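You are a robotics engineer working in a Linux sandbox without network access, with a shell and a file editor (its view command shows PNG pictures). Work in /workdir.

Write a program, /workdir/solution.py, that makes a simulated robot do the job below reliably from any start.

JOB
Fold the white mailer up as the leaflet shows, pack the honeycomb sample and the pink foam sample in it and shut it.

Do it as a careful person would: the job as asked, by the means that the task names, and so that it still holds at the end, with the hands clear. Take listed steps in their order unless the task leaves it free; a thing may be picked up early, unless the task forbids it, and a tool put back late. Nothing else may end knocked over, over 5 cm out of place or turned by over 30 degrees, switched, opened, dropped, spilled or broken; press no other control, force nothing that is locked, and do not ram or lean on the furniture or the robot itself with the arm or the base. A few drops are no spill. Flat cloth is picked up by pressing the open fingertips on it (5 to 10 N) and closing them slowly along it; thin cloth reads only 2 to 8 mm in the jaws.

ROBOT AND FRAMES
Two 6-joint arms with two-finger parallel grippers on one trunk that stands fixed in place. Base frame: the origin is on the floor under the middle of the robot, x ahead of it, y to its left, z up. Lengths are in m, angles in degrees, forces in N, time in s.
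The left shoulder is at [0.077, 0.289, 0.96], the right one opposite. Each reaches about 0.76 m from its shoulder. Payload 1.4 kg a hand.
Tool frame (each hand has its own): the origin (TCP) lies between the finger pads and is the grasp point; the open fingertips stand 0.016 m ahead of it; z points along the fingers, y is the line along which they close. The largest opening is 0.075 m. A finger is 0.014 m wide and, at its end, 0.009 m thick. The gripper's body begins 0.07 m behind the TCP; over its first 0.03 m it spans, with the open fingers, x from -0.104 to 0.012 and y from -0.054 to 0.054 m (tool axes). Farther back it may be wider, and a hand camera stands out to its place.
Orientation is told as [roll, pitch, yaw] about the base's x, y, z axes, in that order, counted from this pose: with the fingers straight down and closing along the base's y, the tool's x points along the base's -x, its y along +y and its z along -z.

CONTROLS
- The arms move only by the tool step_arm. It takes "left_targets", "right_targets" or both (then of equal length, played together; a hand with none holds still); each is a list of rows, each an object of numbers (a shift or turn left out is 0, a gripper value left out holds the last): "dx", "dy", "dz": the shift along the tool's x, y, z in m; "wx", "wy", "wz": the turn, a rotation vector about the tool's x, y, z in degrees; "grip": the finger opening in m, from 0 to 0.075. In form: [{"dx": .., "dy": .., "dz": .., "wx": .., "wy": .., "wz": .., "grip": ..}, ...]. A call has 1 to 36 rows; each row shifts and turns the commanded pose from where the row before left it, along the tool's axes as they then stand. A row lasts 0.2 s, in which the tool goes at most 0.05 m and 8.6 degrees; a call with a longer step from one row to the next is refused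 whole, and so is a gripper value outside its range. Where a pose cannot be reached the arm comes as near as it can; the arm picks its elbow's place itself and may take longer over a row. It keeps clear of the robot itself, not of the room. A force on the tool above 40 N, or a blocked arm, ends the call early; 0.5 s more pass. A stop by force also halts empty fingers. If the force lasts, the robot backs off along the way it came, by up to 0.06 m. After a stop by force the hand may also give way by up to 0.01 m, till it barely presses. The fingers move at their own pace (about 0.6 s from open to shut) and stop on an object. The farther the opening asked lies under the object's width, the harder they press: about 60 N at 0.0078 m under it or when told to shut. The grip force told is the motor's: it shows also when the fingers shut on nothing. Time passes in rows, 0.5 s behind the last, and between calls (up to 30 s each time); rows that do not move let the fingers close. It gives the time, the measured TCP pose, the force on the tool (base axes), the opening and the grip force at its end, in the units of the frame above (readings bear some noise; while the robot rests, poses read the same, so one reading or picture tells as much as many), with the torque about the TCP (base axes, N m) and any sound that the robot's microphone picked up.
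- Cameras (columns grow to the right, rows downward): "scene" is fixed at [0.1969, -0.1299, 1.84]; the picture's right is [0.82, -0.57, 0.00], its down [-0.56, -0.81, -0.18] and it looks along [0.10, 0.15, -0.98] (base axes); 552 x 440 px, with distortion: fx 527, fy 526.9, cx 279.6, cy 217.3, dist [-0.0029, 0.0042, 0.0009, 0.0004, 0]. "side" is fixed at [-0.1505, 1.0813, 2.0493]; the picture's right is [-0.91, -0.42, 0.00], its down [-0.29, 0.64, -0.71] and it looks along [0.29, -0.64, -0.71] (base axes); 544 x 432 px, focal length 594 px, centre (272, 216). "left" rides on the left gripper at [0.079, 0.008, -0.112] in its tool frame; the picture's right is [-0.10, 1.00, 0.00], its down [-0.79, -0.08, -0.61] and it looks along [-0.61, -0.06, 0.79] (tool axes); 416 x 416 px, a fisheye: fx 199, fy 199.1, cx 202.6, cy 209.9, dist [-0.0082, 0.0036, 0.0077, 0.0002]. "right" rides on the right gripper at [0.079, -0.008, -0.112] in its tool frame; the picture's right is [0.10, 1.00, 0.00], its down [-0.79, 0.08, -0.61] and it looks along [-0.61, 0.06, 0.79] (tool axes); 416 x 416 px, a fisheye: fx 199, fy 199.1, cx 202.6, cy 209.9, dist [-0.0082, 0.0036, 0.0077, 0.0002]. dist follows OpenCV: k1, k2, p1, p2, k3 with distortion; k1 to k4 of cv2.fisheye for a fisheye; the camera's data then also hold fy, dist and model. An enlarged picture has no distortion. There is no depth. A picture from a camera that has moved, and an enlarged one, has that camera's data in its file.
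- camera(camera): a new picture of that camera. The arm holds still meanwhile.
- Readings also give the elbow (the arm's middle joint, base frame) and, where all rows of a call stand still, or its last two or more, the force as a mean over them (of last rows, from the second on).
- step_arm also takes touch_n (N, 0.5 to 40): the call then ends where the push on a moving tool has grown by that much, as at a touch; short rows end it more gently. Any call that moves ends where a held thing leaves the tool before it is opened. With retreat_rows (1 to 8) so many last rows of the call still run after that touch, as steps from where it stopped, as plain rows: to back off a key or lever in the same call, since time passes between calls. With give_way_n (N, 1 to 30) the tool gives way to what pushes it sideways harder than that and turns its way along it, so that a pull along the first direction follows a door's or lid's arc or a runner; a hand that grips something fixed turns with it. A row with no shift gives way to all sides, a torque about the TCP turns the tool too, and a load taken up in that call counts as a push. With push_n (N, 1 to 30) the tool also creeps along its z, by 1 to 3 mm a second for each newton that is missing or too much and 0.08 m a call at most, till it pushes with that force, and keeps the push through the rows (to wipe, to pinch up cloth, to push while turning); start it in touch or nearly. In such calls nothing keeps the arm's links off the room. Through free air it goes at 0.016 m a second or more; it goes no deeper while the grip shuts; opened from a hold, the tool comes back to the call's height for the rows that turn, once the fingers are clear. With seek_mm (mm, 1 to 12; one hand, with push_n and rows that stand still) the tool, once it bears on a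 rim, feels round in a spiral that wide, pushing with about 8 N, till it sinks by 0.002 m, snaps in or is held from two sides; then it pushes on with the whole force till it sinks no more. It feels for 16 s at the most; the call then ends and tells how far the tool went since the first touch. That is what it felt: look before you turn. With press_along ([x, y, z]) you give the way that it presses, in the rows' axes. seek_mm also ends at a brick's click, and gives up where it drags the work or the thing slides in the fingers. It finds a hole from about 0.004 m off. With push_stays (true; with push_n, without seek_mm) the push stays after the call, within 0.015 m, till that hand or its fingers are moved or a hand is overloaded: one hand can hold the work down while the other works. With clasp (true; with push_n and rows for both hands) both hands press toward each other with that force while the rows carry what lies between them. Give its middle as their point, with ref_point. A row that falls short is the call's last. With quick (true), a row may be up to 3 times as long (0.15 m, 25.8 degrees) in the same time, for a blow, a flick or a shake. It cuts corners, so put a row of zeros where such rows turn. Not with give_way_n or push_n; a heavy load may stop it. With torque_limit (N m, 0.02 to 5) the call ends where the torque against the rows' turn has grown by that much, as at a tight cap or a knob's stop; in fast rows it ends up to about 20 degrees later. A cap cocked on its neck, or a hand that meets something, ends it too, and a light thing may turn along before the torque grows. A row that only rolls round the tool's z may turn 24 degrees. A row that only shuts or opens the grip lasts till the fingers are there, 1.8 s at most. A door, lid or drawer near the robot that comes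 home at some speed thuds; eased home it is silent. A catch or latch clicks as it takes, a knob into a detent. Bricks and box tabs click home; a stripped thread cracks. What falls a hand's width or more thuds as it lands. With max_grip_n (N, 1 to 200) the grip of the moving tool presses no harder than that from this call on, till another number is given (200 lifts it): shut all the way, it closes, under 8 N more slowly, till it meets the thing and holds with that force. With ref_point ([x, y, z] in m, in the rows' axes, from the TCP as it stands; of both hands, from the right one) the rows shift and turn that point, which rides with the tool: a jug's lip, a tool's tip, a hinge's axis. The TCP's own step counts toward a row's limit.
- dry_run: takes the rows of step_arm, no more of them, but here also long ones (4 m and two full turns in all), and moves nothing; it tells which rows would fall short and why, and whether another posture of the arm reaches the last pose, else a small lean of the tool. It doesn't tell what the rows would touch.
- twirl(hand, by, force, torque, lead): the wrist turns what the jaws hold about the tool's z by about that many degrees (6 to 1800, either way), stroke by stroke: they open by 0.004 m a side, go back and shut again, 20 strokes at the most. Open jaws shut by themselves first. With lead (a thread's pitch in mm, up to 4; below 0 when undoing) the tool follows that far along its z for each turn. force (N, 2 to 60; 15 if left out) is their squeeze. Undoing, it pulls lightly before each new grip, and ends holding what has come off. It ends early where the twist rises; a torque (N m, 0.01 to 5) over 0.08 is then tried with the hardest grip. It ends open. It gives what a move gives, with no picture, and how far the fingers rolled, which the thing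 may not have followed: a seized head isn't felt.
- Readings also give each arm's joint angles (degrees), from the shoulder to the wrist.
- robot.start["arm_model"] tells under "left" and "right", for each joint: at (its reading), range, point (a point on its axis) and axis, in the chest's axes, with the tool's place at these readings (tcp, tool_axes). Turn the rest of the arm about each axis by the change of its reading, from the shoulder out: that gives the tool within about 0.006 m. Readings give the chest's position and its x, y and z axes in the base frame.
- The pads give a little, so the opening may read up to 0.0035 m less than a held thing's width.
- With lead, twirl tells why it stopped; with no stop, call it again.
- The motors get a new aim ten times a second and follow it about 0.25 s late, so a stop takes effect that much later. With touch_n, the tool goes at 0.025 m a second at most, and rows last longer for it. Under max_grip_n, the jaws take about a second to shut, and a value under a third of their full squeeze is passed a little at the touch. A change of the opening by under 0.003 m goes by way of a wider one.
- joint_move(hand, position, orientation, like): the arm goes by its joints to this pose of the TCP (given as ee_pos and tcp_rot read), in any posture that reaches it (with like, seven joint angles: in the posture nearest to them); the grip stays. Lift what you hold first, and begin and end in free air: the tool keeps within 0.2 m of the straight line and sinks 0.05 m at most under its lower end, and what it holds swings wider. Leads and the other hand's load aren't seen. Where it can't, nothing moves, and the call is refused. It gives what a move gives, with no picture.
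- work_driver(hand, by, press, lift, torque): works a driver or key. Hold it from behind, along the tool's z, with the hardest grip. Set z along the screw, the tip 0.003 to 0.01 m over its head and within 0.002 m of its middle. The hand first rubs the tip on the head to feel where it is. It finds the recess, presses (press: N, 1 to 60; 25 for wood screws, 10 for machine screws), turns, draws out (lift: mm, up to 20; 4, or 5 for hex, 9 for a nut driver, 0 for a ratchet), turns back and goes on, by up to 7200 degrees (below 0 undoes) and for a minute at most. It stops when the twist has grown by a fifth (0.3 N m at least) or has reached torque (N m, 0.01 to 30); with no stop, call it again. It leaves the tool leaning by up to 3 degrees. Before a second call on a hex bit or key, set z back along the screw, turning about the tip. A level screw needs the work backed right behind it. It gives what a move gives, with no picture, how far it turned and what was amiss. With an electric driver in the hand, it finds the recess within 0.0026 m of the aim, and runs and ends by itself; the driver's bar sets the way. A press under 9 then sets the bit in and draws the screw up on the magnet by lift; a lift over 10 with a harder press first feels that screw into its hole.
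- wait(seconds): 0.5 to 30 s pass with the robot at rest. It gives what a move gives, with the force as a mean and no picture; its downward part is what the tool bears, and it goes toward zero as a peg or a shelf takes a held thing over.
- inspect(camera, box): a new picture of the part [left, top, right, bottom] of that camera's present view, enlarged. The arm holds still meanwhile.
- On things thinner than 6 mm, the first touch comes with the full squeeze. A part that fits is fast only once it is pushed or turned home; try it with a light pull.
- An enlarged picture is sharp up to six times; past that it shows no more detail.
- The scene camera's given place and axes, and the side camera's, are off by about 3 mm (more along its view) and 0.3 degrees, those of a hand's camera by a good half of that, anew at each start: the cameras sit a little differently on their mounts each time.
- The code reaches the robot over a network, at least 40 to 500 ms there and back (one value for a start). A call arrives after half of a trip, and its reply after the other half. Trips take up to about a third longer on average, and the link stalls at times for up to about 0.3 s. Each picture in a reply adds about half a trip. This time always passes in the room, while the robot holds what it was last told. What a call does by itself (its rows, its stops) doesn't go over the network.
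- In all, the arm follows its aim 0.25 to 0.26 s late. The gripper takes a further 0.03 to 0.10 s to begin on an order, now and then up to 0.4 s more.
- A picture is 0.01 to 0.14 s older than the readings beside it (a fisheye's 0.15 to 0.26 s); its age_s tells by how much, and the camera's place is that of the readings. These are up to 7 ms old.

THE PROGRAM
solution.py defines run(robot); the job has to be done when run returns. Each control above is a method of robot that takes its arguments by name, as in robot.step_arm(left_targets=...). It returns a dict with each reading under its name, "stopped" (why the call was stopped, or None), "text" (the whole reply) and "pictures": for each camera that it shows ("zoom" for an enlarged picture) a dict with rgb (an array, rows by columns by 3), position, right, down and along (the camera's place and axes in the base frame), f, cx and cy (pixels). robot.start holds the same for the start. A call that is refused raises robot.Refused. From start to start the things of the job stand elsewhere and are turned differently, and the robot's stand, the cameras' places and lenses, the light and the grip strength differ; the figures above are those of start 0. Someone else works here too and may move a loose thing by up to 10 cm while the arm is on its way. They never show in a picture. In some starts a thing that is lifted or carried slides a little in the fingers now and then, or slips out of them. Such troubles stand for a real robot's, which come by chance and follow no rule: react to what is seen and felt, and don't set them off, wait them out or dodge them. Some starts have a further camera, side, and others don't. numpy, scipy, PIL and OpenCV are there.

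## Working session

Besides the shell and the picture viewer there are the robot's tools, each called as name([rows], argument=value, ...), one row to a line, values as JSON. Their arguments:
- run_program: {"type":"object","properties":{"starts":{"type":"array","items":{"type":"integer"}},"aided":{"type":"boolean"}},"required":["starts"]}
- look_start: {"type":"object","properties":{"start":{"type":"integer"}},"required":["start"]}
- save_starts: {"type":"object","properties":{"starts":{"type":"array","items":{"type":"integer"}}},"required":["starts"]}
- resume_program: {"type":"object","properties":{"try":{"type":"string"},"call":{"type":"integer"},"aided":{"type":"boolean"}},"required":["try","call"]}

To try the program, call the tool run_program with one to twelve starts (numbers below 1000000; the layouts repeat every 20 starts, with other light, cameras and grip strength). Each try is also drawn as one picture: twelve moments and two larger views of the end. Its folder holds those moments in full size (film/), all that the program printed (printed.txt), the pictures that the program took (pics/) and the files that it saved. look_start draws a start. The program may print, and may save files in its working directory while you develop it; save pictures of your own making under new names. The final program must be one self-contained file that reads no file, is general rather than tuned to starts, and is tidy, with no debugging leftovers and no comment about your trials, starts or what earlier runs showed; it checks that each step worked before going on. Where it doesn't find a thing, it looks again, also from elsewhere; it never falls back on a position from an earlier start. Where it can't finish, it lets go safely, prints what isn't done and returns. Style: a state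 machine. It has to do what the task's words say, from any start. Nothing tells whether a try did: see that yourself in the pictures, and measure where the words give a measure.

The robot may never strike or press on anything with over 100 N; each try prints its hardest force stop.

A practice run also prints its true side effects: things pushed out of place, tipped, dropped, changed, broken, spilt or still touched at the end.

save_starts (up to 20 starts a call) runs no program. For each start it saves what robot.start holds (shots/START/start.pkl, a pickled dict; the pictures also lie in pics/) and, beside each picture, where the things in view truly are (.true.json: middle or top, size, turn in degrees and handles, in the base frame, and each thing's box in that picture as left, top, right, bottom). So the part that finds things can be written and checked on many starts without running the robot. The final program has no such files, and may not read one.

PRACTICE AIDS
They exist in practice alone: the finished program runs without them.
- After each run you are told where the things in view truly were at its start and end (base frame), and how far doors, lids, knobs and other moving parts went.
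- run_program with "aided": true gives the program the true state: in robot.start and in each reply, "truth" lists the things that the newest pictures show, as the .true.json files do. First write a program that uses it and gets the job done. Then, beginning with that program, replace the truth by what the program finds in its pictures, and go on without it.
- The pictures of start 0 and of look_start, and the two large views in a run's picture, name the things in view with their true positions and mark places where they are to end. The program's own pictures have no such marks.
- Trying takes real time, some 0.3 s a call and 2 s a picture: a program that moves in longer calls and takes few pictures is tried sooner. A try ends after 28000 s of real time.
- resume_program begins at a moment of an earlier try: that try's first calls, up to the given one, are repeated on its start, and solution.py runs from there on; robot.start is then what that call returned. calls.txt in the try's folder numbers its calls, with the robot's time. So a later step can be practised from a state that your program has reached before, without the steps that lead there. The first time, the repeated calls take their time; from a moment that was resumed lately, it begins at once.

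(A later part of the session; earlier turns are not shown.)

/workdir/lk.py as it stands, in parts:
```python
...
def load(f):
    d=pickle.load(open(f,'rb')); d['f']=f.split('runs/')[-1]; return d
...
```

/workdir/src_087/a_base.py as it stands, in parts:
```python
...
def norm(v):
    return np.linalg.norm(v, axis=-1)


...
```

View /workdir/v/a.png

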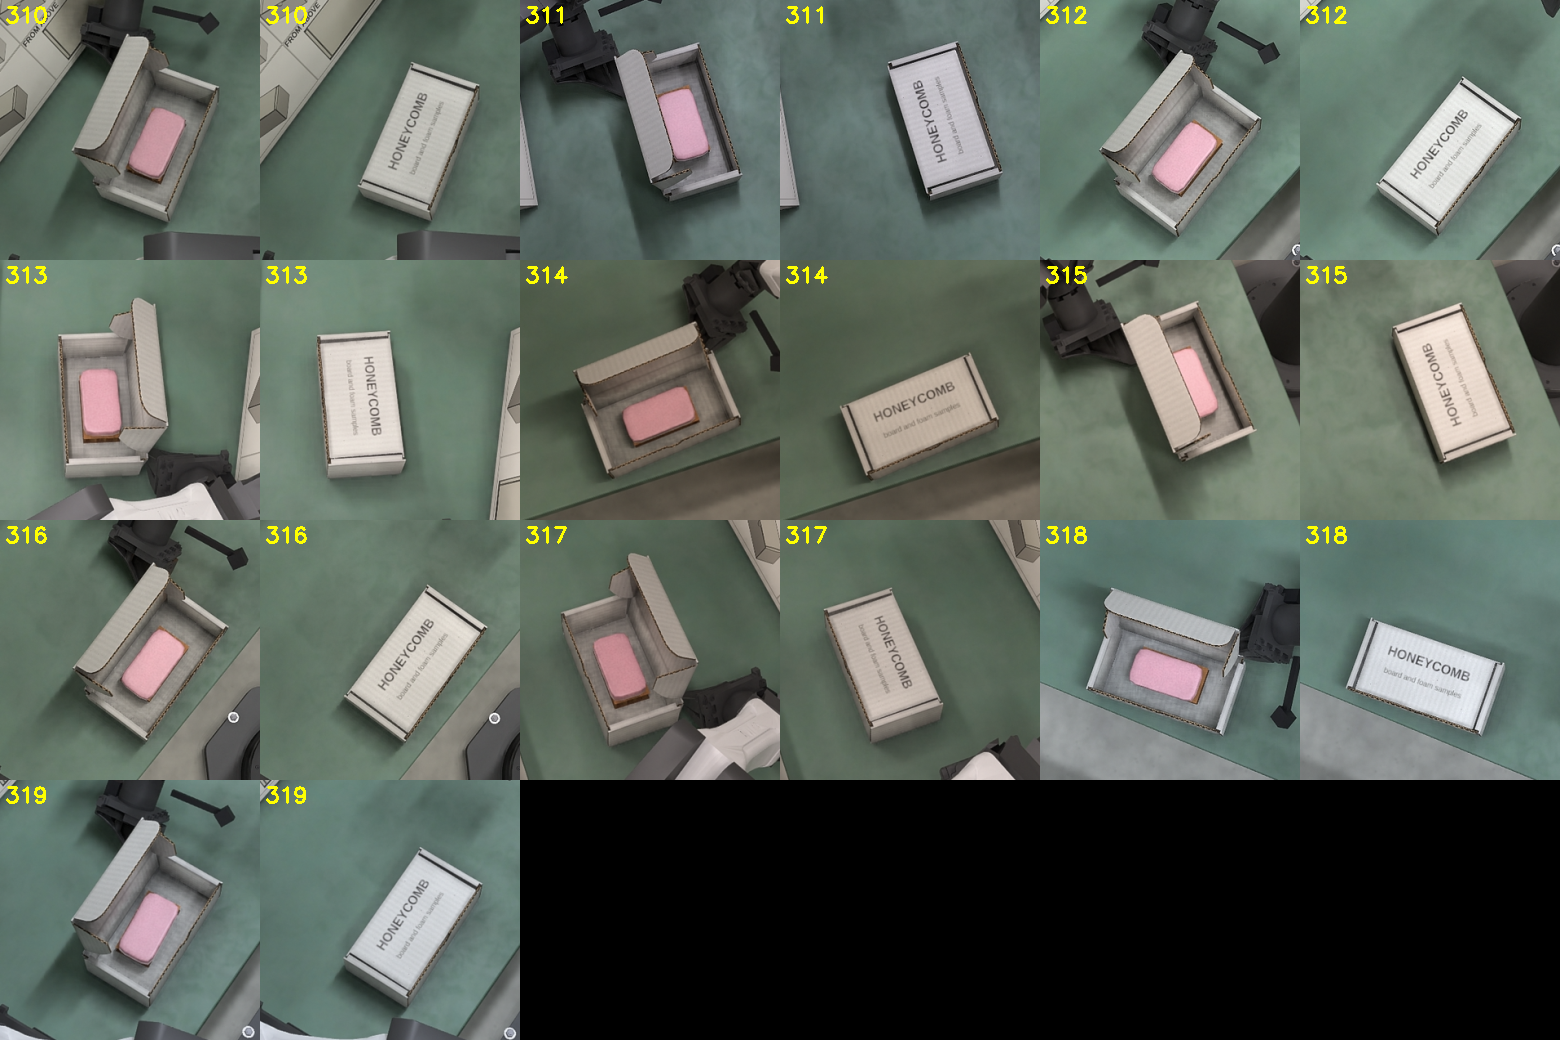

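View /workdir/runs/088_start311/film.png

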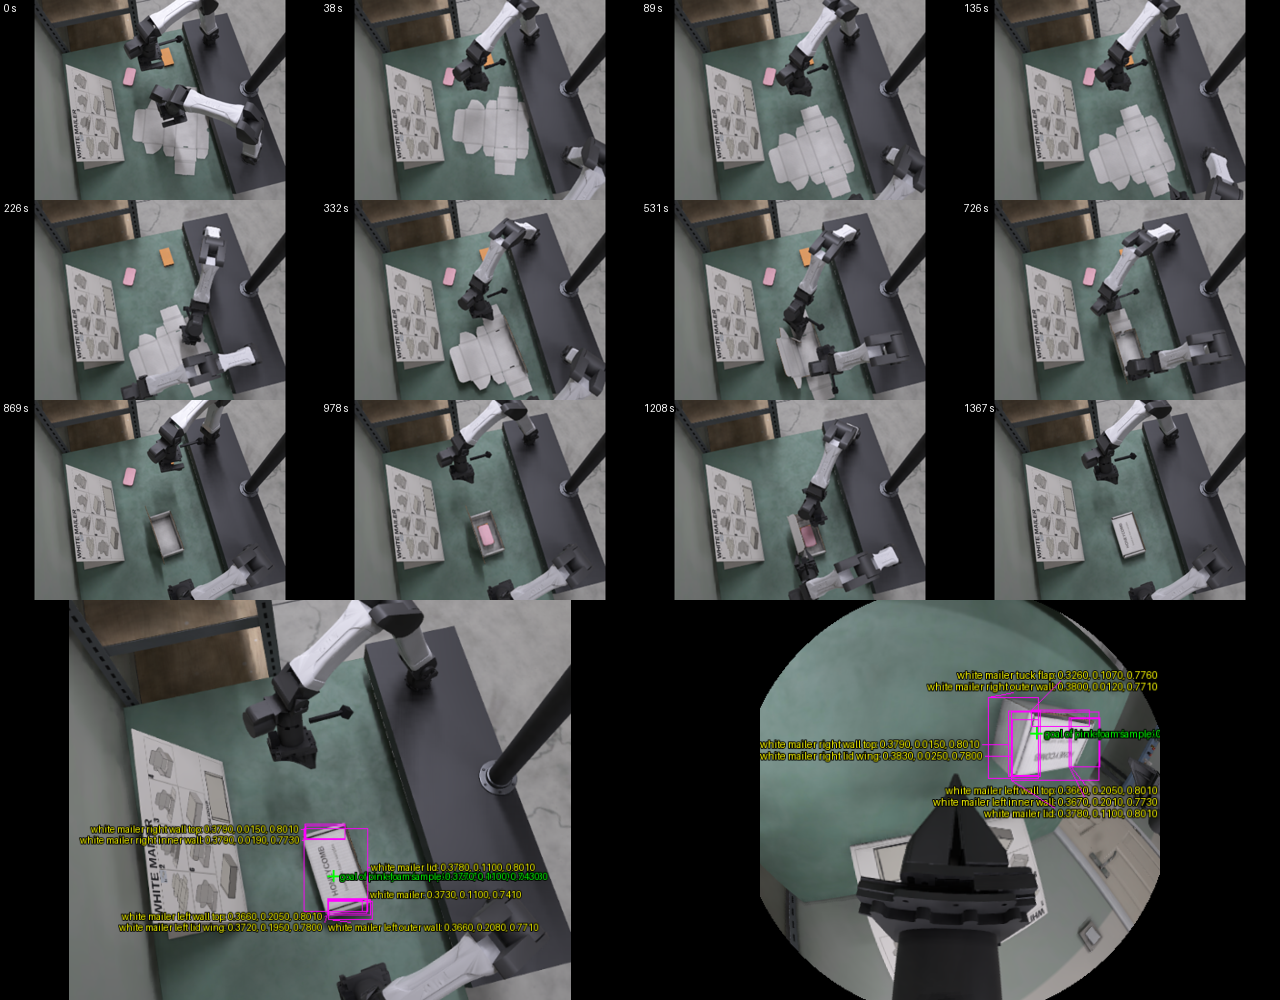

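```bash
cd /workdir && W=200 ./lg '072_start1031' shut_lid | grep -vE "track|ERR|home|let_go|pinch" | cut -c1-200 | tail -42; echo; W=200 ./lg '072_start1030' shut_lid | grep -vE "track|ERR|home|let_go|pinch" | cut -c1-200 | tail -22
```

```text
615 follow l[51 14 149] e[-1 -6 -2] r1 f5 g38.1/0 fr=90 ba=91 RW=96 li=15 tu=104 LW=96 | [0. -3.3] 0.0
616 follow l[51 15 150] e[-1 -6 -2] r1 f5 g38.1/0 fr=90 ba=91 RW=96 li=15 tu=104 LW=96 | [0. -3.2] 0.0
617 follow l[51 15 150] e[-1 -6 -2] r1 f4 g38.1/0 fr=90 ba=91 RW=96 li=15 tu=104 LW=96 | [0. -3.1] -0.0
618 follow l[51 16 150] e[-1 -5 -2] r1 f4 g38.1/0 fr=90 ba=91 RW=96 li=15 tu=104 LW=96 | [0. -3.1] -0.0
619 follow l[52 17 143] e[0 6 1] r1 f6 g38.1/0 fr=90 ba=91 RW=96 li=14 tu=119 LW=96 | [0. -3.1] -0.0
620 follow l[53 17 143] e[0 6 1] r1 f6 g38.1/0 fr=90 ba=91 RW=96 li=12 tu=118 LW=96 | [-0.1 -3.2] 0.0
621 follow l[53 15 142] e[1 4 0] r1 f5 g38.1/0 fr=90 ba=91 RW=96 li=12 tu=118 LW=96 | [-0.1 -3.2] 0.0
622 follow l[53 14 132] e[1 10 -1] r2 f5 g38.1/0 fr=90 ba=91 RW=96 li=12 tu=126 LW=96 | [-0.3 -3.1] -0.1
623 follow l[53 13 132] e[1 10 -1] r2 f4 g38.1/0 fr=90 ba=91 RW=96 li=12 tu=126 LW=96 | [-0.3 -3. ] 0.0
624 follow l[53 12 132] e[1 9 -1] r2 f3 g38.1/1 fr=90 ba=91 RW=96 li=13 tu=126 LW=96 | [-0.3 -3.1] 0.0
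625 follow l[53 9 131] e[1 6 -2] r1 f3 g38.1/0 fr=90 ba=91 RW=96 li=14 tu=124 LW=96 | [-0.2 -3.1] -0.1
626 follow l[53 4 129] e[1 6 4] r1 f2 g38.0/1 fr=90 ba=91 RW=96 li=19 tu=123 LW=96 | [-0.2 -3.6] -0.2
627 follow l[53 3 129] e[1 6 4] r1 f2 g38.0/1 fr=90 ba=91 RW=96 li=19 tu=123 LW=96 | [-0.2 -3.6] -0.2
628 follow l[53 3 128] e[1 5 4] r1 f3 g38.1/2 fr=90 ba=91 RW=96 li=19 tu=123 LW=96 | [-0.2 -3.5] -0.2
629 follow l[53 2 128] e[1 5 4] r1 f3 g38.1/2 fr=90 ba=91 RW=96 li=19 tu=123 LW=96 | [-0.2 -3.6] -0.2
630 follow l[53 -4 122] e[1 5 8] r1 f3 g38.1/2 fr=90 ba=91 RW=96 li=26 tu=123 LW=96 | [-0.1 -3.6] -0.2
631 follow l[53 -5 122] e[1 4 7] r1 f4 g38.1/1 fr=90 ba=91 RW=96 li=26 tu=123 LW=96 | [-0.1 -3.5] -0.2
632 follow l[53 -6 120] e[1 3 5] r1 f5 g38.1/2 fr=90 ba=91 RW=96 li=28 tu=123 LW=96 | [-0.1 -3.6] -0.2
633 follow l[53 -7 119] e[1 2 5] r1 f6 g38.1/2 fr=90 ba=91 RW=96 li=28 tu=123 LW=96 | [-0.2 -3.6] -0.2
634 follow l[53 -14 105] e[1 -1 0] r0 f6 g38.1/2 fr=90 ba=91 RW=96 li=40 tu=124 LW=96 | [-0.2 -2.9] -0.1
635 follow l[54 -17 98] e[2 0 1] r0 f5 g38.1/3 fr=90 ba=91 RW=96 li=47 tu=124 LW=96 | [-0.1 -2.9] -0.1
636 follow l[53 -20 92] e[1 0 3] r0 f5 g38.2/3 fr=90 ba=91 RW=96 li=53 tu=123 LW=96 | [-0.1 -2.9] -0.1
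637 follow l[53 -22 81] e[0 0 1] r0 f5 g38.2/3 fr=90 ba=91 RW=96 li=64 tu=118 LW=96 | [-0.5 -0.4] 0.3
   ! 638 ['stopped in row 4 (left hand): the held thing left the tool; the commanded pose is now the measured one']
   ! 641 ['stopped in row 2 (left hand): the held thing left the tool; the commanded pose is now the measured one']
   ! 644 ['stopped in row 3 (left hand): the held thing left the tool; the commanded pose is now the measured one']
   ! 647 ['stopped in row 3 (left hand): the held thing left the tool; the commanded pose is now the measured one']
650 follow l[53 -24 75] e[1 2 2] r1 f5 g38.1/2 fr=90 ba=91 RW=96 li=70 tu=115 LW=96 | [-0.7 1.3] 0.4
651 shut_lid l[54 -26 78] e[2 8 3] r2 f3 g38.2/4 fr=88 ba=91 RW=96 li=70 tu=108 LW=96 | [-0.6 1.1] 0.3
652 shut_lid l[55 -40 76] e[3 15 5] r3 f3 g75.5/0 fr=86 ba=91 RW=96 li=68 tu=101 LW=96 | [0.6 -1.4] -0.4
653 shut_lid l[55 -48 62] e[2 7 0] r1 f4 g75.5/0 fr=86 ba=91 RW=96 li=81 tu=96 LW=96 | [1. -5.6] -2.0
654 shut_lid l[54 -51 50] e[2 4 -2] r0 f5 g75.5/0 fr=86 ba=91 RW=96 li=91 tu=89 LW=96 | [0.8 -8.5] -2.1
655 shut_lid l[54 -51 49] e[2 4 2] r1 f8 g75.5/0 fr=86 ba=91 RW=96 li=91 tu=88 LW=96 | [0.8 -8.4] -2.1
656 shut_lid l[53 -50 49] e[1 4 2] r1 f12 g75.5/0 fr=86 ba=91 RW=96 li=91 tu=88 LW=96 | [0.9 -8.4] -2.1
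657 shut_lid l[59 -37 56] e[7 -3 3] r1 f12 g33.1/7 fr=89 ba=91 RW=96 li=91 tu=88 LW=96 | [3.4 -0.9] 1.1
658 waited fr=89 ba=91 RW=96 li=91 tu=88 LW=96 | [3.4 -0.7] 1.3
659 shut_lid l[59 -40 52] e[7 3 2] r1 f12 g50.3/1 fr=89 ba=88 RW=95 li=94 tu=85 LW=96 | [3.5 1.1] 1.4
660 shut_lid l[54 -43 113] e[2 0 0] r0 f0 g49.9/0 fr=89 ba=88 RW=95 li=94 tu=85 LW=96 | [2.3 0.4] 1.2
661 shut_lid r[162 84 69] e[1 1 -1] r0 f0 g0.1/40 fr=89 ba=88 RW=95 li=94 tu=85 LW=96 | [2.3 0.4] 1.2
   search [0.385, 0.105, -85.819] 0.73 pink [ -0.7  10.  178.8] 0.769 0
666 LOOK [382.3 106.6 -85.6] fr=90 ba=87 li=88 tu=86 LW=97 RW=94
===== 666 shut_lid t=1487

611 follow l[53 -4 120] e[1 4 5] r1 f4 g38.5/2 fr=91 ba=91 li=30 LW=95 tu=117 RW=94 | [-0.5 1.4] 1.3
612 follow l[53 -13 107] e[1 1 2] r0 f4 g38.6/3 fr=91 ba=91 li=41 LW=95 tu=116 RW=94 | [-0.5 1.4] 1.3
613 follow l[54 -15 102] e[2 2 4] r1 f4 g38.6/3 fr=91 ba=91 li=45 LW=95 tu=116 RW=94 | [-0.5 1.4] 1.3
614 follow l[53 -16 101] e[1 2 4] r1 f4 g38.6/4 fr=91 ba=91 li=46 LW=95 tu=116 RW=94 | [-0.5 1.4] 1.3
615 follow l[53 -21 89] e[1 -1 1] r0 f5 g38.6/3 fr=91 ba=91 li=56 LW=95 tu=113 RW=94 | [-0.5 1.5] 1.3
616 follow l[53 -26 80] e[1 -3 -1] r0 f5 g38.2/2 fr=91 ba=91 li=66 LW=95 tu=106 RW=94 | [-0.5 1.6] 1.1
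617 follow l[53 -28 72] e[1 -2 -1] r1 f4 g38.1/1 fr=91 ba=91 li=73 LW=95 tu=103 RW=94 | [-0.5 1.6] 1.1
   ! 618 ['stopped in row 1 (left hand): the held thing left the tool; the commanded pose is now the measured one']
621 shut_lid l[54 -31 75] e[2 3 -1] r1 f3 g38.0/1 fr=91 ba=91 li=73 LW=95 tu=103 RW=94 | [0.3 0.4] 0.6
622 shut_lid l[53 -48 72] e[1 6 1] r2 f3 g75.3/0 fr=91 ba=91 li=73 LW=95 tu=103 RW=94 | [1.5 -2.3] -0.2
623 shut_lid l[53 -50 62] e[1 5 0] r1 f4 g75.3/0 fr=90 ba=91 li=80 LW=95 tu=99 RW=94 | [1.5 -2.4] -0.1
624 shut_lid l[50 -57 49] e[-2 -2 -3] r1 f5 g75.3/0 fr=89 ba=91 li=91 LW=95 tu=89 RW=94 | [-0.6 -8.6] -1.4
625 shut_lid l[51 -57 47] e[-1 -2 -1] r1 f8 g75.3/0 fr=89 ba=91 li=91 LW=95 tu=88 RW=94 | [-0.6 -8.6] -1.4
626 shut_lid l[50 -57 46] e[-2 -3 -1] r1 f12 g75.3/0 fr=89 ba=91 li=91 LW=95 tu=88 RW=94 | [-0.6 -8.4] -1.5
627 shut_lid l[52 -43 52] e[0 -8 -1] r1 f12 g32.5/5 fr=89 ba=91 li=91 LW=95 tu=88 RW=94 | [0.1 -5.1] 0.3
628 waited fr=89 ba=91 li=91 LW=95 tu=88 RW=94 | [0.1 -4.8] 0.5
629 shut_lid l[51 -45 49] e[-1 -3 -1] r1 f12 g50.4/2 fr=89 ba=91 li=92 LW=95 tu=87 RW=94 | [-0.8 0.3] 0.1
630 shut_lid l[51 -42 112] e[-1 1 -1] r1 f0 g50.4/0 fr=89 ba=91 li=92 LW=95 tu=88 RW=94 | [-0.8 0.3] 0.1
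631 shut_lid r[161 87 72] e[1 2 2] r0 f0 g0.3/38 fr=89 ba=91 li=92 LW=95 tu=88 RW=94 | [-0.8 0.3] 0.1
   search [0.39, 0.161, -85.468] 0.77 pink [  4.7   4.4 179.6] 0.769 0
636 LOOK [389.4 159.7 -85.6] fr=88 ba=90 li=86 tu=89 LW=96 RW=93
===== 636 shut_lid t=1329
```

```bash
cd /workdir && W=200 ./lg '072_start1031' fold_front | grep -E "=====|LOOK" | cut -c1-160
```

```text
===== 147 fold_front t=315
170 LOOK [313.1 182.5 -82.5] ba=30 fr=84 ba=31
===== 170 fold_front t=376
===== 172 fold_back t=390
180 LOOK [312.9 182.1 -82.5] fr=84 ba=29 RW=2
193 LOOK [312.4 182.5 -82.4] fr=84 ba=80 li=2 tu=2
===== 193 fold_back t=446
===== 195 fold_ears left t=453
209 LOOK [379.6 189.6 -84.9] fr=91 ba=77 li=2
225 LOOK [380.5 189.4 -85.1] fr=85 ba=75 li=2
===== 225 fold_ears left t=536
===== 227 fold_ears right t=547
238 LOOK [385.4 189.6 -85.6] fr=90 ba=75
254 LOOK [387.6 191.4 -84.7] fr=85 ba=66 li=2 tu=2 RW=2
===== 254 fold_ears right t=624
===== 256 fold_side left t=640
267 LOOK [390.7 191.7 -84.8] fr=85 ba=89 li=2
282 LOOK [390.8 191.1 -85. ] fr=84 ba=90 tu=2
317 LOOK [390.7 190.2 -85.3] fr=85 ba=86 li=4
===== 317 fold_side left t=772
===== 319 fold_side right t=786
329 LOOK [391.6 188.  -85.3] fr=85 ba=86 li=4 RW=2
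344 LOOK [392.1 189.3 -85.9] fr=84 ba=87 li=2
374 LOOK [391.5 189.6 -86. ] fr=87 ba=88
===== 374 fold_side right t=899
===== 376 pack honeycomb t=912
390 LOOK [386.3  99.8 -85. ] fr=89 ba=88
397 LOOK [385.8 100.3 -84.9] fr=89 ba=88
===== 419 check_packed honeycomb t=998
429 LOOK [384.  100.5 -85.7] fr=85 ba=84
===== 429 pack foam t=1011
===== 451 check_packed foam t=1059
461 LOOK [384.1 100.6 -85.7] fr=85 ba=83 li=2
===== 461 fold_tuck t=1072
474 LOOK [376.2 112.7 -85.7] fr=85 ba=84 RW=2
493 LOOK [377.6 117.1 -84.6] fr=85 ba=82 tu=61
===== 493 fold_tuck t=1150
===== 495 fold_wing right t=1156
506 LOOK [390.  112.5 -85. ] fr=88 ba=83 tu=61
542 LOOK [389.8 116.8 -84.1] fr=89 ba=81 tu=56 RW=95
===== 542 fold_wing right t=1250
===== 544 fold_wing left t=1258
558 LOOK [378.1 114.3 -84.9] fr=90 ba=82 tu=57 RW=97
592 LOOK [378.5 109.  -86.6] fr=91 ba=81 tu=55 LW=96 RW=95
===== 592 fold_wing left t=1355
===== 594 shut_lid t=1364
607 LOOK [377.9 110.  -86.9] fr=91 ba=81 tu=57 LW=97 RW=94
666 LOOK [382.3 106.6 -85.6] fr=90 ba=87 li=88 tu=86 LW=97 RW=94
===== 666 shut_lid t=1487
```

```bash
cd /workdir && cmp solution.py solution_087.py && echo same; ls runs/088_start311; head -5 runs/088_start311/calls.txt | cut -c1-250; cat runs/08[78]_*/calls.txt | grep -oiE "thud[a-z]*|stopped[^;]{0,70}|slip[a-z]*|refused" | sed -E 's/row [0-9]+/row N/' | sort | uniq -c | sort -rn | head
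```

```text
same
calls.txt
film
film.png
pics
printed.txt
solution.py
1 0.9 s joint_move
2 1.7 s joint_move
3 2.6 s joint_move
4 3.4 s joint_move
5 4.6 s step_arm
```

```bash
cd /workdir && cat > /tmp/x.py <<'EOF'
import json,glob,numpy as np
ref=json.load(open('runs/084_start218/pics/578_right.json'))
for r in sorted(glob.glob('runs/08[78]_*')):
    checks=[];picks=[]
    for f in sorted(glob.glob(r+'/pics/*_right.json')):
        c=json.load(open(f)); n=int(f.split('/')[-1][:3]); p=np.array(c['position'])
        if np.linalg.norm(p-ref['position'])<0.045 and np.dot(c['along'],ref['along'])>0.99 and np.dot(c['right'],ref['right'])>0.98: checks.append(n)
    print(r,'looks into mailer',checks,'scene pics',[int(f.split('/')[-1][:3]) for f in sorted(glob.glob(r+'/pics/*_scene.json'))])
EOF
python /tmp/x.py
```

```text
runs/087_start300 looks into mailer [464, 505] scene pics [0, 9, 44, 49, 445, 476, 485]
runs/087_start301 looks into mailer [480, 513] scene pics [0, 10, 47, 53, 461, 492]
runs/087_start302 looks into mailer [483, 516] scene pics [0, 9, 46, 49, 55, 166, 167, 460, 463, 495]
runs/087_start303 looks into mailer [456, 489] scene pics [0, 9, 45, 50, 436, 468]
runs/087_start304 looks into mailer [460, 496] scene pics [0, 9, 45, 50, 148, 149, 439, 472]
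runs/087_start305 looks into mailer [443, 455, 510] scene pics [0, 9, 44, 49, 423, 486]
runs/087_start306 looks into mailer [447, 479] scene pics [0, 9, 46, 51, 430, 459]
runs/087_start307 looks into mailer [464, 498] scene pics [0, 10, 47, 53, 443, 476]
runs/087_start308 looks into mailer [436, 469] scene pics [0, 10, 47, 53, 417, 448]
runs/087_start309 looks into mailer [492, 528] scene pics [0, 10, 46, 70, 75, 101, 470, 504]
runs/088_start310 looks into mailer [471, 504] scene pics [0, 9, 46, 51, 78, 450, 483]
runs/088_start311 looks into mailer [463, 495] scene pics [0, 9, 45, 50, 442, 475]
runs/088_start312 looks into mailer [493, 526] scene pics [0, 10, 46, 51, 62, 472, 505]
runs/088_start313 looks into mailer [457, 488] scene pics [0, 10, 47, 53, 439, 469]
runs/088_start314 looks into mailer [455, 485] scene pics [0, 10, 48, 51, 57, 165, 166, 435, 438, 467]
runs/088_start315 looks into mailer [457, 487] scene pics [0, 10, 47, 53, 437, 469]
runs/088_start316 looks into mailer [460, 496] scene pics [0, 10, 45, 71, 76, 170, 171, 440, 472]
runs/088_start317 looks into mailer [463, 495] scene pics [0, 10, 46, 51, 81, 445, 475]
runs/088_start318 looks into mailer [478, 513] scene pics [0, 9, 46, 52, 150, 151, 456, 490]
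runs/088_start319 looks into mailer [445, 502] scene pics [0, 9, 45, 50, 423, 457, 480]
```

```bash
cd /workdir && python - <<'EOF'
import glob,cv2,numpy as np
rows=[]
for r,a,b in (('087_start300',474,506),('087_start305',421,487),('088_start319',455,503)):
    fs=[f for f in sorted(glob.glob(f'runs/{r}/pics/*.png')) if a<=int(f.split('/')[-1][:3])<=b and ('right' in f or 'scene' in f or 'zoom' in f)]
    print(r,[f.split('/')[-1] for f in fs])
    if len(fs)>8: fs=[f for f in fs if 'zoom' in f or 'scene' in f or True][:16]
    ims=[cv2.putText(cv2.resize(cv2.imread(f),(240,240),interpolation=cv2.INTER_AREA),r[-3:]+' '+f.split('/')[-1][:-4],(3,16),0,0.55,(0,255,255),2) for f in fs]
    while len(ims)%8: ims.append(ims[0]*0)
    rows+= [np.hstack(ims[i:i+8]) for i in range(0,len(ims),8)]
cv2.imwrite('v/a.png',np.vstack(rows))
EOF
sed -n '430,470p' runs/088_start319/calls.txt | awk '{printf "%s:%s:%s ",$1,$2,$4}'
```

```text
087_start300 ['475_right.png', '476_scene.png', '479_right.png', '484_right.png', '485_scene.png', '488_right.png', '505_right.png']
087_start305 ['422_right.png', '423_scene.png', '426_right.png', '443_right.png', '449_right.png', '450_zoom.png', '455_right.png', '460_right.png', '461_zoom.png', '474_right.png', '475_zoom.png', '482_right.png', '483_zoom.png', '485_right.png', '486_scene.png']
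088_start319 ['456_right.png', '457_scene.png', '460_right.png', '479_right.png', '480_scene.png', '483_right.png', '502_right.png']
430:923.7:step_arm 431:923.8:camera 432:924.1:camera 433:928.6:step_arm 434:931.1:step_arm 435:931.2:camera 436:932.6:step_arm 437:933.8:step_arm 438:935.0:step_arm 439:937.1:step_arm 440:940.5:step_arm 441:942.1:step_arm 442:945.6:step_arm 443:946.9:step_arm 444:948.1:step_arm 445:952.0:step_arm 446:955.4:step_arm 447:956.6:step_arm 448:957.9:step_arm 449:959.9:step_arm 450:962.9:step_arm 451:963.7:joint_move 452:964.5:joint_move 453:966.4:step_arm 454:966.5:camera 455:968.9:step_arm 456:973.0:step_arm 457:974.1:wait 458:974.2:camera 459:974.4:camera 460:974.9:inspect 461:977.9:joint_move 462:978.7:joint_move 463:982.4:step_arm 464:984.6:step_arm 465:986.5:step_arm 466:988.3:step_arm 467:989.5:step_arm 468:991.1:step_arm 469:992.6:step_arm 470:993.7:wait 
```

View /workdir/v/a.png

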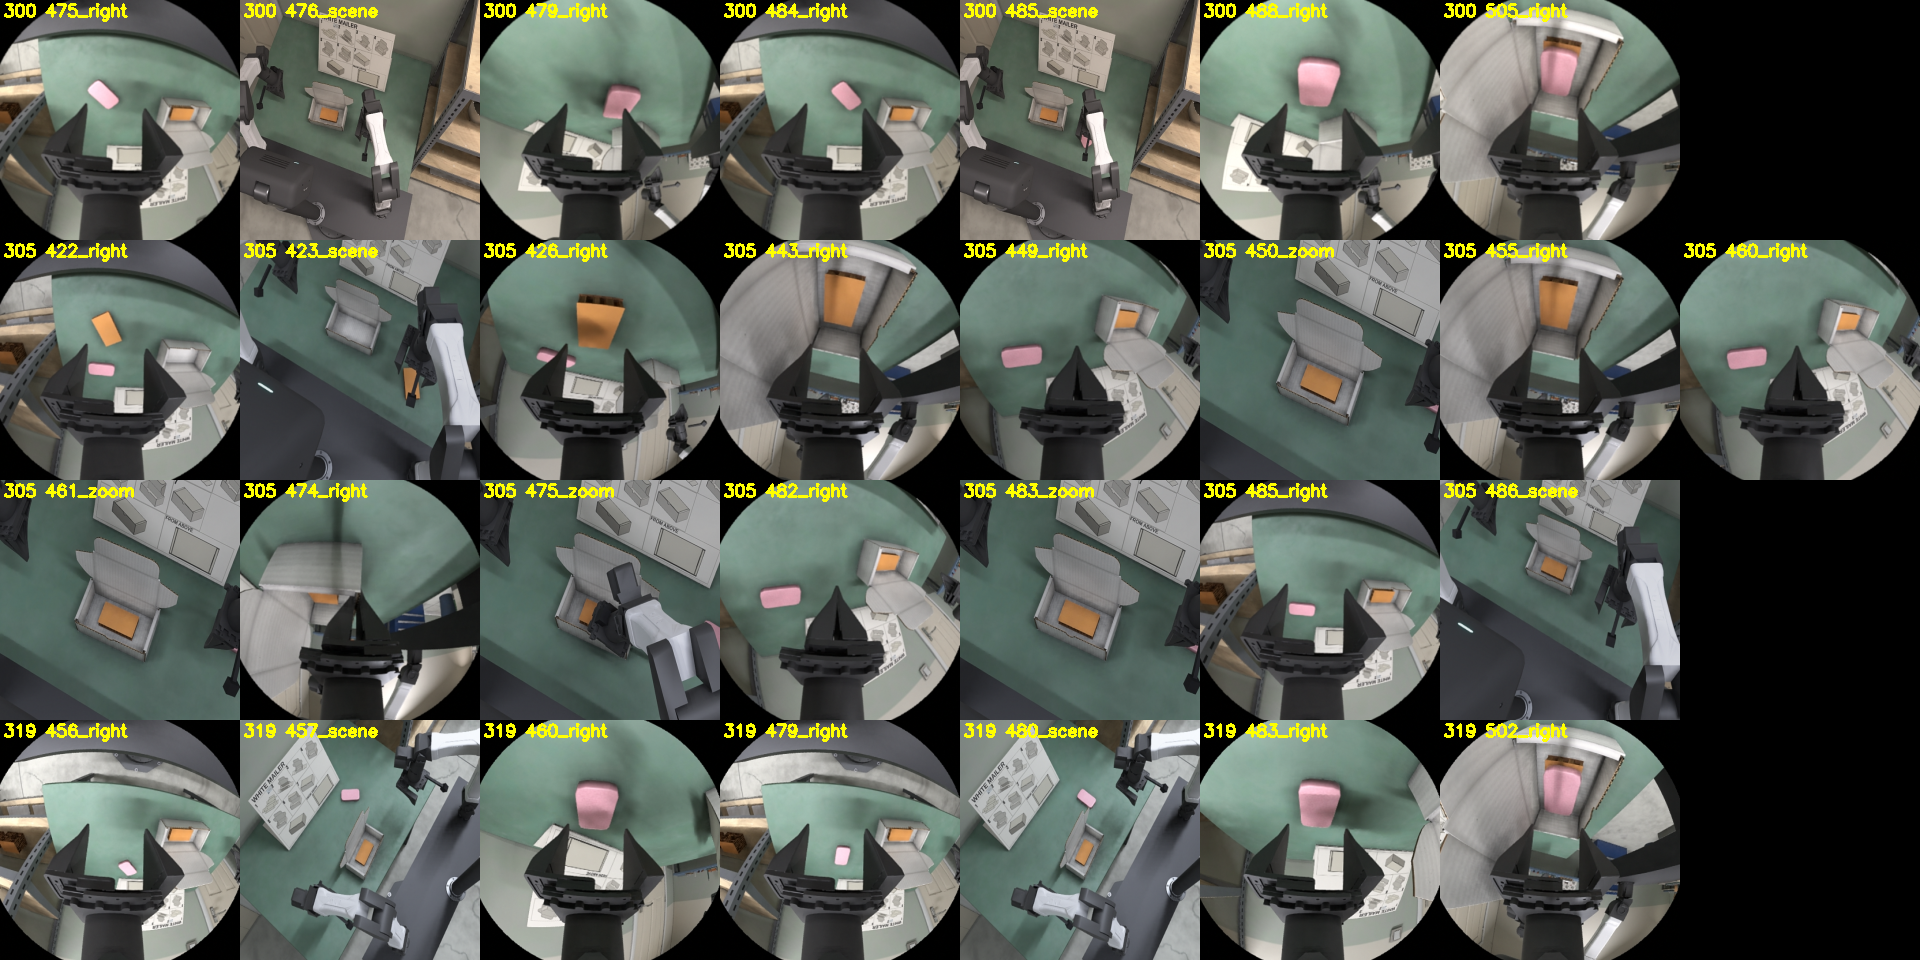

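```bash
cd /workdir && python - <<'EOF'
import json,numpy as np
a,b=[json.load(open(f'runs/087_start305/pics/{n}_right.json')) for n in (443,455)]
print(np.round(1000*(np.array(b['position'])-a['position'])), np.degrees(np.arccos(np.dot(a['right'],b['right']))).round(1))
EOF
cmp solution.py runs/088_start319/solution.py && cmp solution.py runs/087_start300/solution.py && echo "solution.py is the validated file"
```

```text
[ -8. -13.  -0.] nan
solution.py is the validated file
<stdin>:3: RuntimeWarning: invalid value encountered in arccos
```

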